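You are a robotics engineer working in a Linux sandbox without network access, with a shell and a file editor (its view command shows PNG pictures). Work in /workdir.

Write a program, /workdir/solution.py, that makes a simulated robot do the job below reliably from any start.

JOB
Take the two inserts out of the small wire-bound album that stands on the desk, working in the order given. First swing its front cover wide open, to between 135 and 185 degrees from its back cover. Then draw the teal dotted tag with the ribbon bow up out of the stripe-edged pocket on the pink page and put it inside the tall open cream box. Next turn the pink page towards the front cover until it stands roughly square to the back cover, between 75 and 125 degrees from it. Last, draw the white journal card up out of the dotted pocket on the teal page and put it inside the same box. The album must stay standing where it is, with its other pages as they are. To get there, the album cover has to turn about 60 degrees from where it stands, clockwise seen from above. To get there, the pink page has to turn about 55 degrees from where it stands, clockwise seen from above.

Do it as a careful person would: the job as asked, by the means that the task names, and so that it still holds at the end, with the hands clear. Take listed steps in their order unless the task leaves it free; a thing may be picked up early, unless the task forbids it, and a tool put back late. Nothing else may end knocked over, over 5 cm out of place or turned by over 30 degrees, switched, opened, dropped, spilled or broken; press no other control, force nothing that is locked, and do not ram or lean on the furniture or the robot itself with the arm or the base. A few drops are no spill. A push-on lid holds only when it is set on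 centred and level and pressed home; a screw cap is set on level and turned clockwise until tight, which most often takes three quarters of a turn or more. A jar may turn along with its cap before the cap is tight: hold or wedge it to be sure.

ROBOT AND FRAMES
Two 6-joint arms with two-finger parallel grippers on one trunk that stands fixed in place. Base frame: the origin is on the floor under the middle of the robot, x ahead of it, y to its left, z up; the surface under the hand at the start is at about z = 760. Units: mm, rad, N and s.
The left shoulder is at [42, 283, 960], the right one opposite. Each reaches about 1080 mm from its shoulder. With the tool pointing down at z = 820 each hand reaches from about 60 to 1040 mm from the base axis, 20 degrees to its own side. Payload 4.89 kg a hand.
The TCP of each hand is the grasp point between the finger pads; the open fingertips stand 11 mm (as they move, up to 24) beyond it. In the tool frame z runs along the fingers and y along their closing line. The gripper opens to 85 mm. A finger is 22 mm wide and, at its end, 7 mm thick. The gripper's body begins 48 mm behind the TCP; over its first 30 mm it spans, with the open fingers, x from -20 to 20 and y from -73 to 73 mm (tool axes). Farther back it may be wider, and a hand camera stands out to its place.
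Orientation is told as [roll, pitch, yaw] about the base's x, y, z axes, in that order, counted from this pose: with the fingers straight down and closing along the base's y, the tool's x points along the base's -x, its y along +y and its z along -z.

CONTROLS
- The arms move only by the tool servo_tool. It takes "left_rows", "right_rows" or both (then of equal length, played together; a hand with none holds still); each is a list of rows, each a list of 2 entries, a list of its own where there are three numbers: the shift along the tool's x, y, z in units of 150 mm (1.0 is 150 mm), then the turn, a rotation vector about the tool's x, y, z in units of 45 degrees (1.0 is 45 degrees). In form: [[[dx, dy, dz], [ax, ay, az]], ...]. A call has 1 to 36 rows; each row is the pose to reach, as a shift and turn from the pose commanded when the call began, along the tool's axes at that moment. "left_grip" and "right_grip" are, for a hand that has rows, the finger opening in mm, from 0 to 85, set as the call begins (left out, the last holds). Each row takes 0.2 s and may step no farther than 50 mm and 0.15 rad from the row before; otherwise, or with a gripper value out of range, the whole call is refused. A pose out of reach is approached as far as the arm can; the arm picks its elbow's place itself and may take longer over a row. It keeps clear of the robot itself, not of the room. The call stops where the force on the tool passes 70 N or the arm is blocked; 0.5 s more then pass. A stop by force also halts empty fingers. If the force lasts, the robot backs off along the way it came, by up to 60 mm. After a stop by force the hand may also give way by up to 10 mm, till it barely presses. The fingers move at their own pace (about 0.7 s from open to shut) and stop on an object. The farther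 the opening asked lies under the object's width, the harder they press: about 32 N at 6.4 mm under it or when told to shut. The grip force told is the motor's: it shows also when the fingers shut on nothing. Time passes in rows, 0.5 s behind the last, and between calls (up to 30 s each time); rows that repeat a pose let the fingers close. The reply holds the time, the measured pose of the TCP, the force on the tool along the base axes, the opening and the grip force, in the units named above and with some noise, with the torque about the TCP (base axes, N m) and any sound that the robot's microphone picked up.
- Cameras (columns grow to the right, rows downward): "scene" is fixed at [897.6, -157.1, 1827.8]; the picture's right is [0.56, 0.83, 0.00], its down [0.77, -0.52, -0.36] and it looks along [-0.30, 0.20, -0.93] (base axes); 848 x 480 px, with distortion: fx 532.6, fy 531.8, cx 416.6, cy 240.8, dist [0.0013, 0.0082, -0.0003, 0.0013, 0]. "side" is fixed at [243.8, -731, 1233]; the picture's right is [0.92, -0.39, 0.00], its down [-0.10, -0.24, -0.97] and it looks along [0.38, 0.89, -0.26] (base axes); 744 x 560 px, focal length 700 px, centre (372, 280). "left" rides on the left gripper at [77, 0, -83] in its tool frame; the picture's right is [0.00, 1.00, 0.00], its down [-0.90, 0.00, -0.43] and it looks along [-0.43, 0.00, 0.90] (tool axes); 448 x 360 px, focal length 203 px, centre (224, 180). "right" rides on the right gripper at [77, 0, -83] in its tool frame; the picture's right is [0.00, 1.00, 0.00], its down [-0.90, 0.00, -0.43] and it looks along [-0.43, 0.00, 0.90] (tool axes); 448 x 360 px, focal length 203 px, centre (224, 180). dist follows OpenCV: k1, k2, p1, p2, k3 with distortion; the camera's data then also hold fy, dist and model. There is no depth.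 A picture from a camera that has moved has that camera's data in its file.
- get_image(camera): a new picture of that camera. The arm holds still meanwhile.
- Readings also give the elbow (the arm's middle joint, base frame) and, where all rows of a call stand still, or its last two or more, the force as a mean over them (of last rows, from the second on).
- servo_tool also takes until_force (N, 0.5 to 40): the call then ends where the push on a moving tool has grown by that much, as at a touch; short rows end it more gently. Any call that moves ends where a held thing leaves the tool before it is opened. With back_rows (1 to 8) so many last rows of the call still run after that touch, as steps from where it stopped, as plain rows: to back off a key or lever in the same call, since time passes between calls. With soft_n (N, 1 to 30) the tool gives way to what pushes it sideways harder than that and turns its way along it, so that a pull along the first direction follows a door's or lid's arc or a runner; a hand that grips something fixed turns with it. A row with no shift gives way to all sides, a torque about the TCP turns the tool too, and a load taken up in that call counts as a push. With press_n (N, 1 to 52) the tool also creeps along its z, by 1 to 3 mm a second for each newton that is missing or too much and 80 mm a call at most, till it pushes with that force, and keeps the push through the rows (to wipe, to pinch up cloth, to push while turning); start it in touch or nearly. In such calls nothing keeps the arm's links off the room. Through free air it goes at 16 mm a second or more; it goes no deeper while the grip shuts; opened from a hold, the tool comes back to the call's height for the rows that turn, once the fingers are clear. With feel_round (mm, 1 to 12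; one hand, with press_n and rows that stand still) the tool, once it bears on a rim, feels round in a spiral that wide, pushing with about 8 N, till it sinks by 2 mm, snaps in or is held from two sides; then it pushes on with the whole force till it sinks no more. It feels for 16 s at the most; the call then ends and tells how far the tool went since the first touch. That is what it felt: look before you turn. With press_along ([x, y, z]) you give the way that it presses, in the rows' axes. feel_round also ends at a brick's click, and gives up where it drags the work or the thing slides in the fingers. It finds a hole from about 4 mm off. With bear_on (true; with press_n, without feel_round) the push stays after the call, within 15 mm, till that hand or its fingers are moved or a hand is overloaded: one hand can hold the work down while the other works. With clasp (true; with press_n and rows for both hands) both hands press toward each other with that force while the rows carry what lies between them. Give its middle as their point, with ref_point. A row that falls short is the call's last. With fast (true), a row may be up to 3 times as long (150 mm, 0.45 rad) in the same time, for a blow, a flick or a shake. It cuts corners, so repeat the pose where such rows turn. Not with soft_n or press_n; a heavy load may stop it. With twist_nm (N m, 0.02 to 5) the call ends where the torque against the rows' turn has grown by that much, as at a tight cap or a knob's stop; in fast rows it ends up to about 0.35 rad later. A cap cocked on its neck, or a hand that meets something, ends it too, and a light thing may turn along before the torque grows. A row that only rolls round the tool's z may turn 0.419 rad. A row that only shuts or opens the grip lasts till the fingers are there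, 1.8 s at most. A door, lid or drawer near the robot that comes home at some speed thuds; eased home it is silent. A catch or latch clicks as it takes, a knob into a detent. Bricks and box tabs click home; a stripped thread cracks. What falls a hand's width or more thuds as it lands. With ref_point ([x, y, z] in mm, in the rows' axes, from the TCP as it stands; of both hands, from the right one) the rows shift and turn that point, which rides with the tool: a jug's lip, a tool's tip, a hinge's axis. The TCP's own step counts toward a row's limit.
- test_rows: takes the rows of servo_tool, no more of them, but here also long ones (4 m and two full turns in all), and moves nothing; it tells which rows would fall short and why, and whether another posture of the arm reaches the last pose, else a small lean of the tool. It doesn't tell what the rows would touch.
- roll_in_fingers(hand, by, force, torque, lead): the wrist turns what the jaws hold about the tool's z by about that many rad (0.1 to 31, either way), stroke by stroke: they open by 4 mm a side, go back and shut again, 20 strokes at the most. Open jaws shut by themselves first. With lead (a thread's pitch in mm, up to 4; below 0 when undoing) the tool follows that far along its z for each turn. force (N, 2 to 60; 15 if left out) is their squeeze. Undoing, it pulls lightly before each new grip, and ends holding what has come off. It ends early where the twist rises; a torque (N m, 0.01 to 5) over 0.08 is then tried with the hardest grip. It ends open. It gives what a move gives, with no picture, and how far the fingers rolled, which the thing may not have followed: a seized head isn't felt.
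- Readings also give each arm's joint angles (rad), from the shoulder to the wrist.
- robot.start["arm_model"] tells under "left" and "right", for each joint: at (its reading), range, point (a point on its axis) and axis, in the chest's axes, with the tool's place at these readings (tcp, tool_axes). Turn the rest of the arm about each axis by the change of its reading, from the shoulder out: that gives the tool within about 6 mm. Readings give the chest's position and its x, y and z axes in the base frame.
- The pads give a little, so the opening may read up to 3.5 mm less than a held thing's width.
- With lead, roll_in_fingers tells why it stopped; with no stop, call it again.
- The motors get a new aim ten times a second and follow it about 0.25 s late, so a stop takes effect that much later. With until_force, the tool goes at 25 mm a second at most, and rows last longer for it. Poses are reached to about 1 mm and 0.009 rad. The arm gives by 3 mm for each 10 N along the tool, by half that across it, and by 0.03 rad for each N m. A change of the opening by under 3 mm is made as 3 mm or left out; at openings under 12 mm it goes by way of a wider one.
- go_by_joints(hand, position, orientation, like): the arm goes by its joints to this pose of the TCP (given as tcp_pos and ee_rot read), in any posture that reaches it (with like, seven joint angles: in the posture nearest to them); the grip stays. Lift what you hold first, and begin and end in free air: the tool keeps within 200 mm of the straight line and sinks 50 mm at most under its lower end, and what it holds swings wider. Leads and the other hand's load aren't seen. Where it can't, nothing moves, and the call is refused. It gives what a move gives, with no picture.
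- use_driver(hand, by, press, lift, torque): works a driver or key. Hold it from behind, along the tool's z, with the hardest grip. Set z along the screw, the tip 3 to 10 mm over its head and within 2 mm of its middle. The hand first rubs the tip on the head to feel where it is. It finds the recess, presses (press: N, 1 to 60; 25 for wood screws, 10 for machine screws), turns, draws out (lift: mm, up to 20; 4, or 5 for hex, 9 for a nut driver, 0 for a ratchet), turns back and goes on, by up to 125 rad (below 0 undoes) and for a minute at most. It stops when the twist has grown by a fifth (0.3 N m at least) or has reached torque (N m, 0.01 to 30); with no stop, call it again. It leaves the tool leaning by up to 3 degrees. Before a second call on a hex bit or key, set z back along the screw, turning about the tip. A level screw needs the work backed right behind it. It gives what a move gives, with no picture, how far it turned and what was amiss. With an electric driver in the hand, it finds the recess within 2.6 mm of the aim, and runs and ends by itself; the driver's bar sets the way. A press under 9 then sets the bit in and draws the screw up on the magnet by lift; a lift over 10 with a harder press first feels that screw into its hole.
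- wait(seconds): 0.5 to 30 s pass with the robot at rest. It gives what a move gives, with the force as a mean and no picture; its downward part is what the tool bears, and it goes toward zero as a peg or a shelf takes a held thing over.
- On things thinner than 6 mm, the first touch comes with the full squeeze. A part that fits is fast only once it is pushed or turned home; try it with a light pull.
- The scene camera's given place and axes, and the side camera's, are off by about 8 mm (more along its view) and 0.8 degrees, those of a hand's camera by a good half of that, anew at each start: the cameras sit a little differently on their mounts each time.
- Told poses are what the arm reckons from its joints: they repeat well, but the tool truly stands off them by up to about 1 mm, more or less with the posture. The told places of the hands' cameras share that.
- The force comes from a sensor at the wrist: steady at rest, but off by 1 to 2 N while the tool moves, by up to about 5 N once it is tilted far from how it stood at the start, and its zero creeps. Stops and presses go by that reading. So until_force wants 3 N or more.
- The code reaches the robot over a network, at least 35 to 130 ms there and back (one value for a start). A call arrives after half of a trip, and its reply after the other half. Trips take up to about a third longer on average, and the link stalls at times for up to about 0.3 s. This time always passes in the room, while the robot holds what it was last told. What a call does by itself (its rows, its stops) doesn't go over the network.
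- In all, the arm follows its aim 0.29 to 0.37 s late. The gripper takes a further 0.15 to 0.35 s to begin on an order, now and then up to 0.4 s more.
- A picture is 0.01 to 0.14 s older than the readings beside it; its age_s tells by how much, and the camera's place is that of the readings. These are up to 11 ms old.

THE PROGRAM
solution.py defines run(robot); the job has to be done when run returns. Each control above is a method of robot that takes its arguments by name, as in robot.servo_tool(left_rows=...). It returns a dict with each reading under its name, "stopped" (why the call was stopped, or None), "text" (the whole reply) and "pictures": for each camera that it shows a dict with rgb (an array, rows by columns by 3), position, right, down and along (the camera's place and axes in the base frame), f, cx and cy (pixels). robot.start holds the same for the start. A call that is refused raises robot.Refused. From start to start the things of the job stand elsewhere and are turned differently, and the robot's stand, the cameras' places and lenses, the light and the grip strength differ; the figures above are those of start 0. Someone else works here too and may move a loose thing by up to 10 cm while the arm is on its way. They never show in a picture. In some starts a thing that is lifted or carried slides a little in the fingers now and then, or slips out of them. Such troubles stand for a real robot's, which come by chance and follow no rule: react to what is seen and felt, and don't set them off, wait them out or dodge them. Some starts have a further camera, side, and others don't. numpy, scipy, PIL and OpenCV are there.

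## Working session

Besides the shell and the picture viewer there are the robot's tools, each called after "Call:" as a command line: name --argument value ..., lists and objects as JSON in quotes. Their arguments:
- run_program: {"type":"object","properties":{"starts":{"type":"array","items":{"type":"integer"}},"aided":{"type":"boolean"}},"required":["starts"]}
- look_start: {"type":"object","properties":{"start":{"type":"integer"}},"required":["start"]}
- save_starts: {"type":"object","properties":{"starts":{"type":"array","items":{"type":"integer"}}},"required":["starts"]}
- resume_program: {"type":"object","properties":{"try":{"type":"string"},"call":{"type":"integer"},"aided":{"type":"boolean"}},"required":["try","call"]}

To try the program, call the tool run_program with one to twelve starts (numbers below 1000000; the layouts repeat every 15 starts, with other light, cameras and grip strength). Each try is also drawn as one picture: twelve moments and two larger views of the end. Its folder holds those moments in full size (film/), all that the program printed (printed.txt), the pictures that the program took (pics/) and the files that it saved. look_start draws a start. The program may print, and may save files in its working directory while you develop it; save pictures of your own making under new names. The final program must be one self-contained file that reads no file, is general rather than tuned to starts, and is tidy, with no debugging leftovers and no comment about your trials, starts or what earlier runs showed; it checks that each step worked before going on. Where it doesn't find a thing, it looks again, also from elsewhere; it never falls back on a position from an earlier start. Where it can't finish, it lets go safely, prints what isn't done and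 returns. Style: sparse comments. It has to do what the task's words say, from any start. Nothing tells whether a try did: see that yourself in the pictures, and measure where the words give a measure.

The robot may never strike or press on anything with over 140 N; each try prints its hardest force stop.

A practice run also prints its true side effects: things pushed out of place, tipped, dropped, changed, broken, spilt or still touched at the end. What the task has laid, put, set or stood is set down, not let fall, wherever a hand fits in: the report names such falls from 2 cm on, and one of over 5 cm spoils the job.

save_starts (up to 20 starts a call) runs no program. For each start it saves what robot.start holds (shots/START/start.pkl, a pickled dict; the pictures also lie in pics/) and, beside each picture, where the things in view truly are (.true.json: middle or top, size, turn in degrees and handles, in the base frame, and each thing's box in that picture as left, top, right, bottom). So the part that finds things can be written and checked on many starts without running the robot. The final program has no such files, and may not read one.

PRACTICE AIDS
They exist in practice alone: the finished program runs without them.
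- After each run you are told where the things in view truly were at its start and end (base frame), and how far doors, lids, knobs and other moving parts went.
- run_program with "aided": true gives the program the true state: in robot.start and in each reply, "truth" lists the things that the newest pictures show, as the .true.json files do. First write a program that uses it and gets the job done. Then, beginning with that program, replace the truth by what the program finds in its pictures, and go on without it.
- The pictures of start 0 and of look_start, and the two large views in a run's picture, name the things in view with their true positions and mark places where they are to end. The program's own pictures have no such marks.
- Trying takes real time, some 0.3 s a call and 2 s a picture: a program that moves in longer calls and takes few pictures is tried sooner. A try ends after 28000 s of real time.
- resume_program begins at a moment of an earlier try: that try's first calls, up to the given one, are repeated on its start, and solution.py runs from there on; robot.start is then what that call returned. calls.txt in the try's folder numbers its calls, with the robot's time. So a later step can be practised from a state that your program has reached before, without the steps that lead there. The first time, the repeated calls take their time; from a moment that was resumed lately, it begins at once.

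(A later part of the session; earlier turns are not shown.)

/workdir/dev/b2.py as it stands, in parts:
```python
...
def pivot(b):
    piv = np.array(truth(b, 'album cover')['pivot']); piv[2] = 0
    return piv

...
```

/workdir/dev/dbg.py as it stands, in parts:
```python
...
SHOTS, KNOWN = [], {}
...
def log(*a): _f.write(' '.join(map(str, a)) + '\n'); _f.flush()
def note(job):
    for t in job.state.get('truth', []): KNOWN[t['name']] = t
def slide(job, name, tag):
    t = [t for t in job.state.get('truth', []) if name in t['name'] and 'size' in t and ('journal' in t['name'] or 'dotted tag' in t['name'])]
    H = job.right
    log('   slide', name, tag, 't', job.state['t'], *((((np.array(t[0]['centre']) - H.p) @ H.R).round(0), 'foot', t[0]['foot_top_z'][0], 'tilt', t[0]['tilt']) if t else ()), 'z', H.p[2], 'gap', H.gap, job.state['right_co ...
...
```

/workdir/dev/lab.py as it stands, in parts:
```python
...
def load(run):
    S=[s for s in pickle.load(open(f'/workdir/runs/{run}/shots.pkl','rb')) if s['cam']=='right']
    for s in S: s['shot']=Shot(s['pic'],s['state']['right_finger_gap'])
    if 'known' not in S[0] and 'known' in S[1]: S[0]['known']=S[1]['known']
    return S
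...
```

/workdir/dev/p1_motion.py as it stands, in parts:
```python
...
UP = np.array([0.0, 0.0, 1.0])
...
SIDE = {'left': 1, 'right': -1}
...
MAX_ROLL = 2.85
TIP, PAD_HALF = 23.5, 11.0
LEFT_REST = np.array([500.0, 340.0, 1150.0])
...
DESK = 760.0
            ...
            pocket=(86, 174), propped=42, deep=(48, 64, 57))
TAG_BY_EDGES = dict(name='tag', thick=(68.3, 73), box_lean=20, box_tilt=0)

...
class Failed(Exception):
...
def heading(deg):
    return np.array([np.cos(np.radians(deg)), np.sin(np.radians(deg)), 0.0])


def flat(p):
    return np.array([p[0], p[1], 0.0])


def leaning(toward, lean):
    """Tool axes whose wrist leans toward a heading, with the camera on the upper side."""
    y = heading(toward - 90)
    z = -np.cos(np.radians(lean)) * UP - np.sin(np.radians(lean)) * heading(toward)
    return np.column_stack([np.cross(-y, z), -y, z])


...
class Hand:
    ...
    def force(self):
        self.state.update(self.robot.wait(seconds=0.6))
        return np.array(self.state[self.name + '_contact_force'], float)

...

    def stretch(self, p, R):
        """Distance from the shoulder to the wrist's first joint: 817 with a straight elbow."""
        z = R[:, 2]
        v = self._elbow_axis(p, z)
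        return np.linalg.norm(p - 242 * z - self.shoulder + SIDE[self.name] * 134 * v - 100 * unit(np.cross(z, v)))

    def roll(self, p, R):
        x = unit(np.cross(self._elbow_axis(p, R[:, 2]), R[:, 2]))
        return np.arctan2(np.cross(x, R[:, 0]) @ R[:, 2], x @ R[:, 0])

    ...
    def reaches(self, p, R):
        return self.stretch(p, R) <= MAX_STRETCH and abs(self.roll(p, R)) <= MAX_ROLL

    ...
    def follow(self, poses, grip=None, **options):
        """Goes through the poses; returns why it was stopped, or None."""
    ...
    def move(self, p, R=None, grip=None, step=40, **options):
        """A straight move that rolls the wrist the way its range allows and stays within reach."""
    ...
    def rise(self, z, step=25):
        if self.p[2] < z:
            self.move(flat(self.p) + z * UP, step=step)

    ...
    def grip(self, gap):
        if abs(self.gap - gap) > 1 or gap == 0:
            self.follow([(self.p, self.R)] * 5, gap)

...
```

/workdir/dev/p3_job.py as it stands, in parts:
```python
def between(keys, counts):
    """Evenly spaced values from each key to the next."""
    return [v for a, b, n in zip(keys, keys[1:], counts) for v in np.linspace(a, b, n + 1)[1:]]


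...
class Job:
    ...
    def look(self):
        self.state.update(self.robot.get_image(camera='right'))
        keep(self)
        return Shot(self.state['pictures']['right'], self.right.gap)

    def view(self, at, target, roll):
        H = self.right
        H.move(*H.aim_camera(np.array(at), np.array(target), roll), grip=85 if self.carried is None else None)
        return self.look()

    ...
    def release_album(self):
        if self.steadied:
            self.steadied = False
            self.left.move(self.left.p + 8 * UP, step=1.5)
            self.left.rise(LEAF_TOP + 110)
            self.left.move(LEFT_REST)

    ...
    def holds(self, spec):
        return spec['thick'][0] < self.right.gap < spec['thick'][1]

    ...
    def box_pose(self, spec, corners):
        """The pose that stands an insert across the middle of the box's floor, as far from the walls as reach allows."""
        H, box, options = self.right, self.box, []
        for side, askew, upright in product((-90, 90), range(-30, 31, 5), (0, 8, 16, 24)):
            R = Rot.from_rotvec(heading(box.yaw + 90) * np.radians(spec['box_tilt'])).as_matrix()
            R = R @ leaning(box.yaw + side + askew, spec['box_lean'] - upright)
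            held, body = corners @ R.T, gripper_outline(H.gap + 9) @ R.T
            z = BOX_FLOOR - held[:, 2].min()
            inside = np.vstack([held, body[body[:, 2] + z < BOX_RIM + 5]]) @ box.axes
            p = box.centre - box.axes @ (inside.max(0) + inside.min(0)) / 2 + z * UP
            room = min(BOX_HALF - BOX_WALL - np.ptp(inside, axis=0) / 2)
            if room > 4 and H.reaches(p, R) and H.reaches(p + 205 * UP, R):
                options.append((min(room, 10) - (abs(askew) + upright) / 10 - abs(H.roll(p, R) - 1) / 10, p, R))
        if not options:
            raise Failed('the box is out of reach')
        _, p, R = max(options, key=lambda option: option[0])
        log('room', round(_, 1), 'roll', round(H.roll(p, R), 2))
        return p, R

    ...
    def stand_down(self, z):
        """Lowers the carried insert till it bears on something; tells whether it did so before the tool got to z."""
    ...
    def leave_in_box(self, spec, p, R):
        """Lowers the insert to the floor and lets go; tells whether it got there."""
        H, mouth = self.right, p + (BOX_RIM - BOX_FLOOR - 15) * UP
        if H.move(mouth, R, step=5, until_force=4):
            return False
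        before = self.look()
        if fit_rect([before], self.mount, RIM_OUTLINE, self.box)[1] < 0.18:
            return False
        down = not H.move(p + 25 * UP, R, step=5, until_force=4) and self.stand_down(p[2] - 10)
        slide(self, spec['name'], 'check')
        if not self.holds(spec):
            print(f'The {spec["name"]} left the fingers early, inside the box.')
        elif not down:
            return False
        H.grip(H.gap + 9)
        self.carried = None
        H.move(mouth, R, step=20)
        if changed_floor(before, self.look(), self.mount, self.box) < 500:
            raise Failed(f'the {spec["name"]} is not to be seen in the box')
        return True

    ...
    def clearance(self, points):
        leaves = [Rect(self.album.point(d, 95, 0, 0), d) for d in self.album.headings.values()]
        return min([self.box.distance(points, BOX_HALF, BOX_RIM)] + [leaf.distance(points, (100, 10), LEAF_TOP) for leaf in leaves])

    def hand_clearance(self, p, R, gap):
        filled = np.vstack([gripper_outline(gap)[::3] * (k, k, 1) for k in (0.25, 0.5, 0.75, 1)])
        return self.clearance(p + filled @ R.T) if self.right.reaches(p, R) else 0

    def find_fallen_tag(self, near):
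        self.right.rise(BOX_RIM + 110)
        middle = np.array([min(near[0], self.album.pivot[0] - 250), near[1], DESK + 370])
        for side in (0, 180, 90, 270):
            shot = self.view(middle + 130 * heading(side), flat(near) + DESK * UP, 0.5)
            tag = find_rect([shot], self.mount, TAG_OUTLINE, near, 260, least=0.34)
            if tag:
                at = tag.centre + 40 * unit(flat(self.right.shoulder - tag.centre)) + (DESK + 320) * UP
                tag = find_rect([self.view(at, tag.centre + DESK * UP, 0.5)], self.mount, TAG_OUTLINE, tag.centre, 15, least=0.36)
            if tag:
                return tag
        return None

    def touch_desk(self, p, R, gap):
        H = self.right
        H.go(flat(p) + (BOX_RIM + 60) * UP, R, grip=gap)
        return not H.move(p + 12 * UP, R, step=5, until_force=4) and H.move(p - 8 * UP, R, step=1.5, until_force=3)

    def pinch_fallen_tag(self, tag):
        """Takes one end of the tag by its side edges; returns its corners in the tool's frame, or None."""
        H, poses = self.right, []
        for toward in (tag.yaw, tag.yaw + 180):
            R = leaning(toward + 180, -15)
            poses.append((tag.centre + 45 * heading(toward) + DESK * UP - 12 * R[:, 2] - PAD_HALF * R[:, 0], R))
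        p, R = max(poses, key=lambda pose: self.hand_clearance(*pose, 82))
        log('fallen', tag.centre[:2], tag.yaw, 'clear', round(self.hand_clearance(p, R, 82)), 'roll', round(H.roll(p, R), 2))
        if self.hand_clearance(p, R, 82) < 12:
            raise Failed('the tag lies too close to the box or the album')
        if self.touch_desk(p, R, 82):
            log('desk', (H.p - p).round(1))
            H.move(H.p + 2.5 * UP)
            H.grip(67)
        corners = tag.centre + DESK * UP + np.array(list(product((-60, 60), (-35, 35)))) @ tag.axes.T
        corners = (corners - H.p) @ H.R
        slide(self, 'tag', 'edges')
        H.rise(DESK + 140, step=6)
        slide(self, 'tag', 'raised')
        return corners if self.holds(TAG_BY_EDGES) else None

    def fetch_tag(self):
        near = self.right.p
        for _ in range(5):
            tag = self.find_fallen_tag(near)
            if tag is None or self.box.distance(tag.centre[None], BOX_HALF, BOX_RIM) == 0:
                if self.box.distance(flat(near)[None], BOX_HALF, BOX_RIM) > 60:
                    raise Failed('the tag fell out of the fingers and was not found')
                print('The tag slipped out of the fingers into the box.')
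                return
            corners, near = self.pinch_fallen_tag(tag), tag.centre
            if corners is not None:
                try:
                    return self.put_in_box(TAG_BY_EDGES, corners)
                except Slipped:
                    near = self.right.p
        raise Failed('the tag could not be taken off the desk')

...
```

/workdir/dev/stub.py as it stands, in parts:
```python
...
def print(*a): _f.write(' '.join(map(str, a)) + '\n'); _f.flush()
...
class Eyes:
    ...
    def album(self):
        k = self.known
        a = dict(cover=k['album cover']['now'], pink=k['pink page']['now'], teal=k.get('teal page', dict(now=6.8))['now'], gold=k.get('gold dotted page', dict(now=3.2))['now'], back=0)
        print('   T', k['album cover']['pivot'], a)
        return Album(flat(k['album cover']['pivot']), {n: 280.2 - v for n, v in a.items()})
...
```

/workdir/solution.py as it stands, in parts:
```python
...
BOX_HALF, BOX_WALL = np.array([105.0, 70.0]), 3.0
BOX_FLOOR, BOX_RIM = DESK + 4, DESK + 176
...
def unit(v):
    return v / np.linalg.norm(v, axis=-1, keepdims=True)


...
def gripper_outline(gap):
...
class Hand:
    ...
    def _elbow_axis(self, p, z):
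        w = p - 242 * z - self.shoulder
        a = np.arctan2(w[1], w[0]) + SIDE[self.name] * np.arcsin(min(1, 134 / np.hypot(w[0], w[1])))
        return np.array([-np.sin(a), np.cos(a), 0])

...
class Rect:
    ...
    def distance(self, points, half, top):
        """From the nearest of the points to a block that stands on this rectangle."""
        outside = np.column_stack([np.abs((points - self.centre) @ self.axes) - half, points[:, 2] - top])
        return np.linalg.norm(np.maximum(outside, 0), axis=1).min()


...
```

Call:
resume_program --try "048_start61" --call 78 --aided true

```text
start 61: the program ran to its end; ended at 183 s after 29 calls; force stops 0; side effects: photo box is still touched; picture: runs/049_start61/film.png
truly, at the start (base frame, mm): album cover middle [826.0, 135.0, 822.0], turned to 100.0 degrees (shut 0.0, open 194.0); dotted tag middle [890.0, 81.0, 840.0], turned -125.0 degrees; photo box middle [504.0, -192.0, 848.0], turned 113.0 degrees; pink page middle [875.0, 56.0, 820.0], turned to 45.0 degrees (shut 0.0, open 186.0); journal card middle [937.0, 1.0, 848.0], turned -86.0 degrees
truly, at the end (base frame, mm): album cover middle [863.0, 209.0, 822.0], turned to 148.6 degrees (shut 0.0, open 194.0); dotted tag middle [745.0, -32.0, 762.0], turned -21.0 degrees; photo box middle [504.0, -192.0, 847.0], turned 113.0 degrees; pink page middle [872.0, 57.0, 820.0], turned to 46.7 degrees (shut 0.0, open 186.0); journal card middle [937.0, 1.0, 848.0], turned -86.0 degrees; blank chipboard tag middle [788.0, -390.0, 764.0], turned -87.0 degrees; blank chipboard tag middle [792.0, -485.0, 764.0], turned -92.0 degrees
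truly, parts that move: album cover turns from 0 (shut) to 194 (open) degrees: 100 at the start, 100 to 148.6 on the way, 148.6 at the end; pink page turns from 0 (shut) to 186 (open) degrees: 45 at the start, 45 to 46.7 on the way, 46.7 at the end; gold dotted page turns from 0 (shut) to 178 (open) degrees: 3 at the start, 3 to 3 on the way, 3 at the end; teal page turns from 0 (shut) to 182 (open) degrees: 6.6 at the start, 6.6 to 6.6 on the way, 6.6 at the end; purple drawer slides from 0 (shut) to 240 (open) mm: 0 at the start, 0 to 0 on the way, 0 at the end; twine drawer slides from 0 (shut) to 240 (open) mm: 0 at the start, 0 to 0 on the way, 0 at the end; white drawer slides from 0 (shut) to 240 (open) mm: 0 at the start, 0 to 0 on the way, 0 at the end; yellow drawer slides from 0 (shut) to 240 (open) mm: 0 at the start, 0 to 0 on the way, 0 at the end
   slide tag start t 150.4 [-368.   56.   82.] foot 760.0 tilt 90 z 964.9 gap 66.8 [-0.8, 0.1, 0.1] 
   slide tag d t 153.7 [-333.   55.  -15.] foot 760.0 tilt 90 z 861.5 gap 66.8 [-0.1, 0.2, -0.3] 
   slide tag d t 155.8 [-332.   55.  -18.] foot 760.0 tilt 90 z 858.5 gap 66.8 [0.5, 0.1, -0.3] 
   slide tag d t 157.8 [-331.   55.  -20.] foot 760.0 tilt 90 z 856.4 gap 66.8 [0.3, 0.1, 0.3] 
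   slide tag d t 159.9 [-330.   55.  -23.] foot 760.0 tilt 90 z 853.2 gap 66.8 [-0.7, 0.2, -0.5] 
   slide tag d t 162.0 [-329.   55.  -26.] foot 760.0 tilt 90 z 850.0 gap 66.8 [-0.5, 0.5, 0.3] 
   slide tag d t 164.1 [-328.   55.  -29.] foot 760.0 tilt 90 z 846.8 gap 66.8 [-0.7, -0.2, 0.3] 
   slide tag d t 166.1 [-327.   55.  -32.] foot 760.0 tilt 90 z 843.6 gap 66.8 [-0.6, -0.9, 0.3] 
   slide tag d t 168.2 [-326.   55.  -34.] foot 760.0 tilt 90 z 841.2 gap 66.8 [-0.1, -0.1, 0.3] 
   slide tag d t 170.3 [-325.   55.  -36.] foot 760.0 tilt 90 z 838.5 gap 66.8 [-0.6, 0.4, 0.2] 
   slide tag d t 172.3 [-324.   55.  -39.] foot 760.0 tilt 90 z 835.4 gap 66.8 [-1.3, -0.6, 0.1] 
   slide tag d t 174.4 [-323.   55.  -42.] foot 760.0 tilt 90 z 832.7 gap 66.8 [-1.1, -0.2, 0.5] 
   slide tag d t 176.5 [-322.   55.  -45.] foot 760.0 tilt 90 z 829.3 gap 66.8 [0.3, 0.5, 0.0] 
   slide tag d t 178.6 [-322.   55.  -48.] foot 760.0 tilt 90 z 826.6 gap 66.8 [0.4, 0.4, 0.9] 
   slide tag d t 180.6 [-321.   55.  -51.] foot 760.0 tilt 90 z 824.6 gap 66.8 [-0.8, 0.9, 3.6] 
   slide tag d t 182.7 [-320.   54.  -52.] foot 760.0 tilt 90 z 823.0 gap 66.8 [-1.7, -0.3, 7.8]
```

```bash
cd /workdir && cat > /tmp/tail.py <<'E'

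def run(robot):
    J = Job(robot); J.steadied = True; H = J.right
    J.release_album()
    J.view((700, -60, 1080), (746, -32, 760), 0.5)
    def true():
        note(J); t = KNOWN['dotted tag']; return t, ((np.array(t['centre']) - H.p) @ H.R).round(0)
    for lean, gap, up, shut in [(20, 78, 0, 67), (20, 78, 1, 67), (20, 82, 2.5, 67), (20, 78, 0, 63), (15, 78, 0, 67), (25, 78, 0, 67), (20, 82, 0, 67), (20, 82, 1.5, 67)] * 2:
        t, _ = true(); yaw = t['yaw'] + 270
        c = flat(t['centre']) + 11.5 * heading(yaw)
        R = leaning(yaw + 180, -lean)
        p = c + 48 * heading(yaw) + DESK * UP - 13 * R[:, 2] - PAD_HALF * R[:, 0]
        H.move(p + 25 * UP, R, grip=gap); H.grip(gap)
        H.move(p + 8 * UP, R)
        H.move(p - 8 * UP, R, step=1.5, until_force=3); z0 = H.p[2] - p[2]
        if up: H.move(H.p + up * UP)
        H.grip(shut); f = H.force()[2]; g = H.gap; q = H.p; a = true()[1]
        H.move(q + 50 * UP, step=6); b = true()[1]
        H.move(q + 70 * UP + 30 * heading(200), leaning(yaw + 200, 5)); H.move(q + 50 * UP, R); d = true()[1]
        print(lean, gap, up, shut, 'z', z0.round(1), 'f', f, 'gap', g, H.gap, a, b, d)
        H.move(q + 2 * UP, R, step=6, until_force=3); H.grip(80); H.move(q + 30 * UP)
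        J.look()
E
cat dev/p1_motion.py dev/p2_eyes.py dev/p3_job.py dev/dbg.py /tmp/tail.py > solution.py
```

```text
(no output)
```

Call:
resume_program --try "037_start61" --call 55 --aided true

```text
start 61: the program ran to its end; ended at 450 s after 217 calls; force stops 0; side effects: none; picture: runs/050_start61/film.png
truly, at the start (base frame, mm): album cover middle [826.0, 135.0, 822.0], turned to 100.0 degrees (shut 0.0, open 194.0); dotted tag middle [890.0, 81.0, 840.0], turned -125.0 degrees; photo box middle [504.0, -192.0, 848.0], turned 113.0 degrees; pink page middle [875.0, 56.0, 820.0], turned to 45.0 degrees (shut 0.0, open 186.0); journal card middle [937.0, 1.0, 848.0], turned -86.0 degrees
truly, at the end (base frame, mm): album cover middle [863.0, 209.0, 822.0], turned to 148.6 degrees (shut 0.0, open 194.0); dotted tag middle [749.0, -37.0, 762.0], turned -20.0 degrees; photo box middle [505.0, -192.0, 847.0], turned 113.0 degrees; pink page middle [872.0, 57.0, 820.0], turned to 46.7 degrees (shut 0.0, open 186.0); journal card middle [937.0, 1.0, 848.0], turned -86.0 degrees; teal page middle [936.0, 32.0, 823.0], turned to 6.6 degrees (shut 0.0, open 182.0); gold dotted page middle [945.0, 34.0, 826.0], turned to 3.0 degrees (shut 0.0, open 178.0); scrapbook album middle [944.0, 38.0, 822.0], turned -90.0 degrees; blank chipboard tag middle [788.0, -390.0, 764.0], turned -87.0 degrees; scrapbook layout middle [1055.0, -85.0, 913.0], turned -90.0 degrees; white paint bottle middle [996.0, -340.0, 810.0], turned -112.0 degrees; lid middle [996.0, -340.0, 856.0], turned -112.0 degrees; blank chipboard tag middle [792.0, -485.0, 764.0], turned -92.0 degrees; teal paint bottle middle [1012.0, -386.0, 810.0], turned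 -80.0 degrees; lid middle [1012.0, -386.0, 856.0], turned -80.0 degrees; craft mat middle [830.0, -485.0, 761.0], turned -90.0 degrees
truly, parts that move: album cover turns from 0 (shut) to 194 (open) degrees: 100 at the start, 100 to 148.6 on the way, 148.6 at the end; pink page turns from 0 (shut) to 186 (open) degrees: 45 at the start, 45 to 46.7 on the way, 46.7 at the end; gold dotted page turns from 0 (shut) to 178 (open) degrees: 3 at the start, 3 to 3 on the way, 3 at the end; teal page turns from 0 (shut) to 182 (open) degrees: 6.6 at the start, 6.6 to 6.6 on the way, 6.6 at the end; purple drawer slides from 0 (shut) to 240 (open) mm: 0 at the start, 0 to 0 on the way, 0 at the end; twine drawer slides from 0 (shut) to 240 (open) mm: 0 at the start, 0 to 0 on the way, 0 at the end; white drawer slides from 0 (shut) to 240 (open) mm: 0 at the start, 0 to 0 on the way, 0 at the end; yellow drawer slides from 0 (shut) to 240 (open) mm: 0 at the start, 0 to 0 on the way, 0 at the end
20 78 0 67 z 0.6 f 5.8 gap 70.0 70.0 [-45.   1.  35.] [-45.   1.  35.] [-45.   1.  35.]
20 78 1 67 z -0.1 f 3.4 gap 70.0 70.0 [-45.   0.  34.] [-46.   0.  35.] [-45.   0.  35.]
20 82 2.5 67 z -0.3 f 2.4 gap 70.0 70.0 [-45.   0.  34.] [-44.   0.  35.] [-44.  -0.  35.]
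20 78 0 63 z 1.7 f 6.0 gap 70.4 70.0 [-45.   0.  35.] [-45.   0.  36.] [-43.   0.  39.]
15 78 0 67 z -0.0 f 6.3 gap 70.0 70.0 [-46.   0.  29.] [-46.   0.  30.] [-46.   0.  30.]
25 78 0 67 z 15.7 f -0.6 gap 66.8 66.8 [-33.   3.  49.] [-12.   2.  94.] [-13.   3.  95.]
20 82 0 67 z -0.2 f 6.4 gap 70.0 70.0 [-45.   0.  35.] [-45.   0.  35.] [-45.   0.  35.]
20 82 1.5 67 z -0.1 f 3.4 gap 70.0 70.0 [-45.   0.  34.] [-45.  -0.  35.] [-44.  -0.  35.]
20 78 0 67 z 0.7 f 6.4 gap 70.4 70.4 [-46.   0.  34.] [-45.   0.  35.] [-46.   0.  35.]
20 78 1 67 z 1.5 f 5.8 gap 70.0 70.0 [-45.  -1.  34.] [-44.  -1.  35.] [-45.  -1.  35.]
20 82 2.5 67 z -0.3 f 1.4 gap 70.0 70.0 [-44.   1.  34.] [-44.   1.  35.] [-44.   1.  35.]
20 78 0 63 z -0.2 f 6.0 gap 70.0 63.2 [-45.   0.  35.] [-29.  -0.  79.] [-28.  -0.  82.]
15 78 0 67 z 0.9 f 4.5 gap 70.0 66.8 [-46.   0.  30.] [-30.  -2.  71.] [-29.  -2.  76.]
25 78 0 67 z 0.7 f 7.1 gap 70.0 70.0 [-42.   0.  39.] [-42.   0.  39.] [-42.  -0.  40.]
20 82 0 67 z 0.0 f 5.8 gap 70.0 70.0 [-46.   0.  35.] [-45.  -0.  34.] [-43.  -0.  40.]
20 82 1.5 67 z -0.2 f 3.5 gap 70.0 70.0 [-45.  -0.  34.] [-45.   0.  35.] [-44.   0.  35.]
```

```bash
cd /workdir && cat runs/050_start61/log.txt | cut -c1-330; grep -c . runs/039_start61/log.txt; cat runs/038_start61/log.txt | cut -c1-300; tail -16 runs/038_start61/solution.py; python - <<'E'
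exec(open('dev/lab.py').read())
H=Hand(None,{},'right'); box=Rect(np.array([504.,-192,0]),113)
def wrist(p,R):
    z=R[:,2]; v=H._elbow_axis(p,z); a=p-242*z; b=a-100*unit(np.cross(z,v)); return np.array([a,b,b-134*v])
for lean,dz in ((15,0),(20,0),(25,15.7),(25,0)):
  for c in (np.array([741.,-43,0]),np.array([744.,-47,0])):
    yaw=249; R=leaning(yaw+180,-lean); p=c+48*heading(yaw)+DESK*UP-13*R[:,2]-PAD_HALF*R[:,0]+dz*UP
    w=wrist(p,R); seg=[np.linspace(w[i],w[i+1],8) for i in (0,1)]
    print(lean,w.round().tolist(),[round(box.distance(s,BOX_HALF,BOX_RIM)) for s in seg], round(box.distance(p+gripper_outline(78)@R.T,BOX_HALF,BOX_RIM)))
E
```

```text
STOP right ['move', 'run', '<module>'] 225.8 [732.1 -81.3 792.1] [0.3, 0.6, -0.3] stopped in row 11 (right hand): the arm was blocked (forearm on something outside); the commanded pose is now the measured one
0
STOP right ['move', 'go', 'run'] 126.1 [737.4 -59.7 829.6] [0.9, -0.2, -1.3] stopped in row 5 (right hand): the arm was blocked; the commanded pose is now the measured one
    H = J.right
    J.release_album()
    for at in ((640, -150, 1090), (700, -60, 1080), (650, 50, 1100)):
        J.view(at, (746, -32, 760), 0.5)
    J.view((480, 0, 1120), (400, 0, 760), 0.5); J.view((480, 100, 1120), (400, 50, 760), 0.5)
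    c, d = np.array([746., -32, 760]), 248
    R = leaning(d, 40)
    tip = lambda t: c + 30 * heading(d) - t * R[:, 2] + PAD_HALF * R[:, 0]
    H.go(tip(14) + 220 * UP, R, grip=80); H.go(tip(14) + 25 * UP, R)
    print(H.move(tip(14) - 8 * UP, R, step=1.5, until_force=3), H.p - tip(14), H.force())
    J.look()
    H.move(H.p + 1.5 * UP)
    H.grip(67); print(H.gap, H.force(), J.state['right_gripper_force'])
    print(H.move(H.p + 60 * UP, step=5), H.gap, J.state['right_gripper_force']); J.look(); print(KNOWN['dotted tag'])
    print(H.move(H.p + 100 * UP, leaning(d, 0)), H.gap); J.look(); print(KNOWN['dotted tag'])
    pickle.dump(SHOTS, open('shots.pkl', 'wb'))
15 [[704.0, -140.0, 1009.0], [607.0, -161.0, 995.0], [636.0, -292.0, 995.0]] [69, 62] 72
15 [[707.0, -144.0, 1009.0], [610.0, -164.0, 995.0], [638.0, -295.0, 995.0]] [70, 62] 74
20 [[696.0, -160.0, 1003.0], [600.0, -178.0, 984.0], [625.0, -310.0, 984.0]] [54, 49] 66
20 [[699.0, -164.0, 1003.0], [603.0, -182.0, 985.0], [627.0, -313.0, 985.0]] [55, 49] 67
25 [[689.0, -179.0, 1011.0], [593.0, -195.0, 988.0], [615.0, -327.0, 988.0]] [53, 52] 61
25 [[692.0, -183.0, 1011.0], [596.0, -199.0, 989.0], [617.0, -331.0, 989.0]] [54, 53] 62
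25 [[689.0, -179.0, 996.0], [593.0, -195.0, 973.0], [615.0, -327.0, 973.0]] [38, 37] 61
25 [[692.0, -183.0, 996.0], [596.0, -199.0, 973.0], [617.0, -331.0, 973.0]] [39, 37] 62
```

```bash
cd /workdir && python - <<'E'
p='dev/p1_motion.py'; s=open(p).read()
a=s.index("    def stretch(self, p, R):"); b=s.index("    def roll(self, p, R):")
s=s[:a]+'''    def wrist(self, p, R):
        """The wrist's three joints, the one at the forearm last."""
        z = R[:, 2]
        v = self._elbow_axis(p, z)
        return p + np.cumsum([-242 * z, -100 * unit(np.cross(z, v)), SIDE[self.name] * 134 * v], axis=0)

    def stretch(self, p, R):
        """Distance from the shoulder to the wrist: 817 with a straight elbow."""
        return np.linalg.norm(self.wrist(p, R)[-1] - self.shoulder)

'''+s[b:]
s=s.replace("TIP, PAD_HALF = 23.5, 11.0","TIP, PAD_HALF, WRIST_RADIUS = 23.5, 11.0, 40.0")
s=s.replace("thick=(68.3, 73), box_lean=20,","thick=(68.3, 73), box_lean=26,")
open(p,'w').write(s)

p='dev/p3_job.py'; s=open(p).read()
s=s.replace("product((-90, 90), range(-30, 31, 5), (0, 8, 16, 24))","product((-90, 90), range(-30, 31, 5), range(0, 25, 4))")
s=s.replace("""        down = not H.move(p + 25 * UP, R, step=5, until_force=4) and self.stand_down(p[2] - 10)
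""","""        down = not H.move(p + 25 * UP, R, step=5, until_force=4)
        if down and spec is TAG_BY_EDGES:
            # So slight a hold would give way before the floor is felt.
            H.move(p, R, step=3, until_force=3)
        elif down:
            down = self.stand_down(p[2] - 10)
""")
a=s.index("    def hand_clearance("); b=s.index("    def find_fallen_tag(")
s=s[:a]+'''    def arm_clearance(self, p, R, gap):
        if not self.right.reaches(p, R):
            return -np.inf
        filled = np.vstack([gripper_outline(gap)[::3] * (k, k, 1) for k in (0.25, 0.5, 0.75, 1)])
        wrist = np.array(between(self.right.wrist(p, R), (5, 5)))
        return min(self.clearance(p + filled @ R.T), self.clearance(wrist) - WRIST_RADIUS)

'''+s[b:]
a=s.index("    def pinch_fallen_tag("); b=s.index("    def fetch_tag(")
s=s[:a]+'''    def edge_pose(self, tag):
        """A pose in which the fingertips straddle one end of the lying tag, or None if there is no room."""
        for lean, toward in product((20, 15, 10), (tag.yaw, tag.yaw + 180)):
            R = leaning(toward + 180, -lean)
            p = tag.centre + 48 * heading(toward) + DESK * UP - 12 * R[:, 2] - PAD_HALF * R[:, 0]
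            if self.arm_clearance(p, R, 82) > 10:
                log('edge pose', tag.centre[:2], tag.yaw, 'lean', lean, 'clear', round(self.arm_clearance(p, R, 82)), 'roll', round(self.right.roll(p, R), 2))
                return p, R
        return None

    def drag_clear(self, tag):
        """Slides the tag under the fingertips toward open desk; returns where to."""
        H, start = self.right, tag.centre + (DESK + 3) * UP
        least, most = min(start[0], self.box.centre[0]), max(start[0], self.album.pivot[0] - 150)
        ways = [np.linspace(start, start + 80 * heading(d), 4) for d in range(0, 360, 15)]
        way = max((w for w in ways if least <= w[-1, 0] <= most), key=lambda w: sum(self.clearance(q[None]) for q in w))

        def room(R):
            return min(self.arm_clearance(q - TIP * R[:, 2], R, 0) for q in way[::3])

        R = max((leaning(d, lean) for d in range(0, 360, 20) for lean in (0, 15, 30)), key=lambda R: min(room(R), 25) - R[2, 2])
        log('drag', way[0].round(), way[-1].round(), 'room', round(room(R)), 'lean', R[2, 2].round(2))
        if room(R) < 6:
            raise Failed('the fallen tag is out of reach')
        if self.touch_desk(start - TIP * R[:, 2] - PAD_HALF * R[2, 0] * -UP, R, 0):
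            H.follow([(H.p, R)] * 6 + [(H.p + shift, R) for shift in between((0 * UP, way[-1] - start), [16])],
                     press_n=12, press_along=(R.T @ -UP).tolist())
        return way[-1]

    def pinch_edges(self, tag, p, R):
        """Lifts the tag by its side edges; returns its corners in the tool's frame, or None."""
        H = self.right
        if not self.touch_desk(p, R, 82):
            return None
        log('desk', (H.p - p).round(1))
        H.move(H.p + 2 * UP)
        H.grip(67)
        corners = (tag.centre + DESK * UP + np.array(list(product((-60, 60), (-35, 35)))) @ tag.axes.T - H.p) @ R
        slide(self, 'tag', 'edges')
        H.rise(DESK + 140, step=6)
        slide(self, 'tag', 'raised')
        return corners if self.holds(TAG_BY_EDGES) else None

'''+s[b:]
s=s.replace("""            corners, near = self.pinch_fallen_tag(tag), tag.centre
            if corners is not None:
""","""            pose = self.edge_pose(tag)
            if pose is None:
                near = self.drag_clear(tag)
                continue
            corners, near = self.pinch_edges(tag, *pose), tag.centre
            if corners is not None:
""").replace("""        near = self.right.p
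        for _ in range(5):""","""        near = self.right.p
        for _ in range(8):""")
s=s.replace("- PAD_HALF * R[2, 0] * -UP","+ PAD_HALF * R[2, 0] * UP")
open(p,'w').write(s)
E
cat dev/p1_motion.py dev/p2_eyes.py dev/p3_job.py dev/dbg.py dev/drop.py > solution.py; python -m py_compile solution.py; python - <<'E'
import pickle
S=pickle.load(open('/workdir/runs/041_start84/shots.pkl','rb'))
print([t for t in S[-1]['known'].values() if 'chip' in t['name'] or 'mat' in t['name']])
E
```

```text
[{'name': 'blank chipboard tag', 'centre': [738.0, -440.0, 764.0], 'size': [70.0, 110.0, 2.0], 'yaw': -87.0, 'tilt': 0, 'foot_top_z': [763.0, 764.0]}]
```

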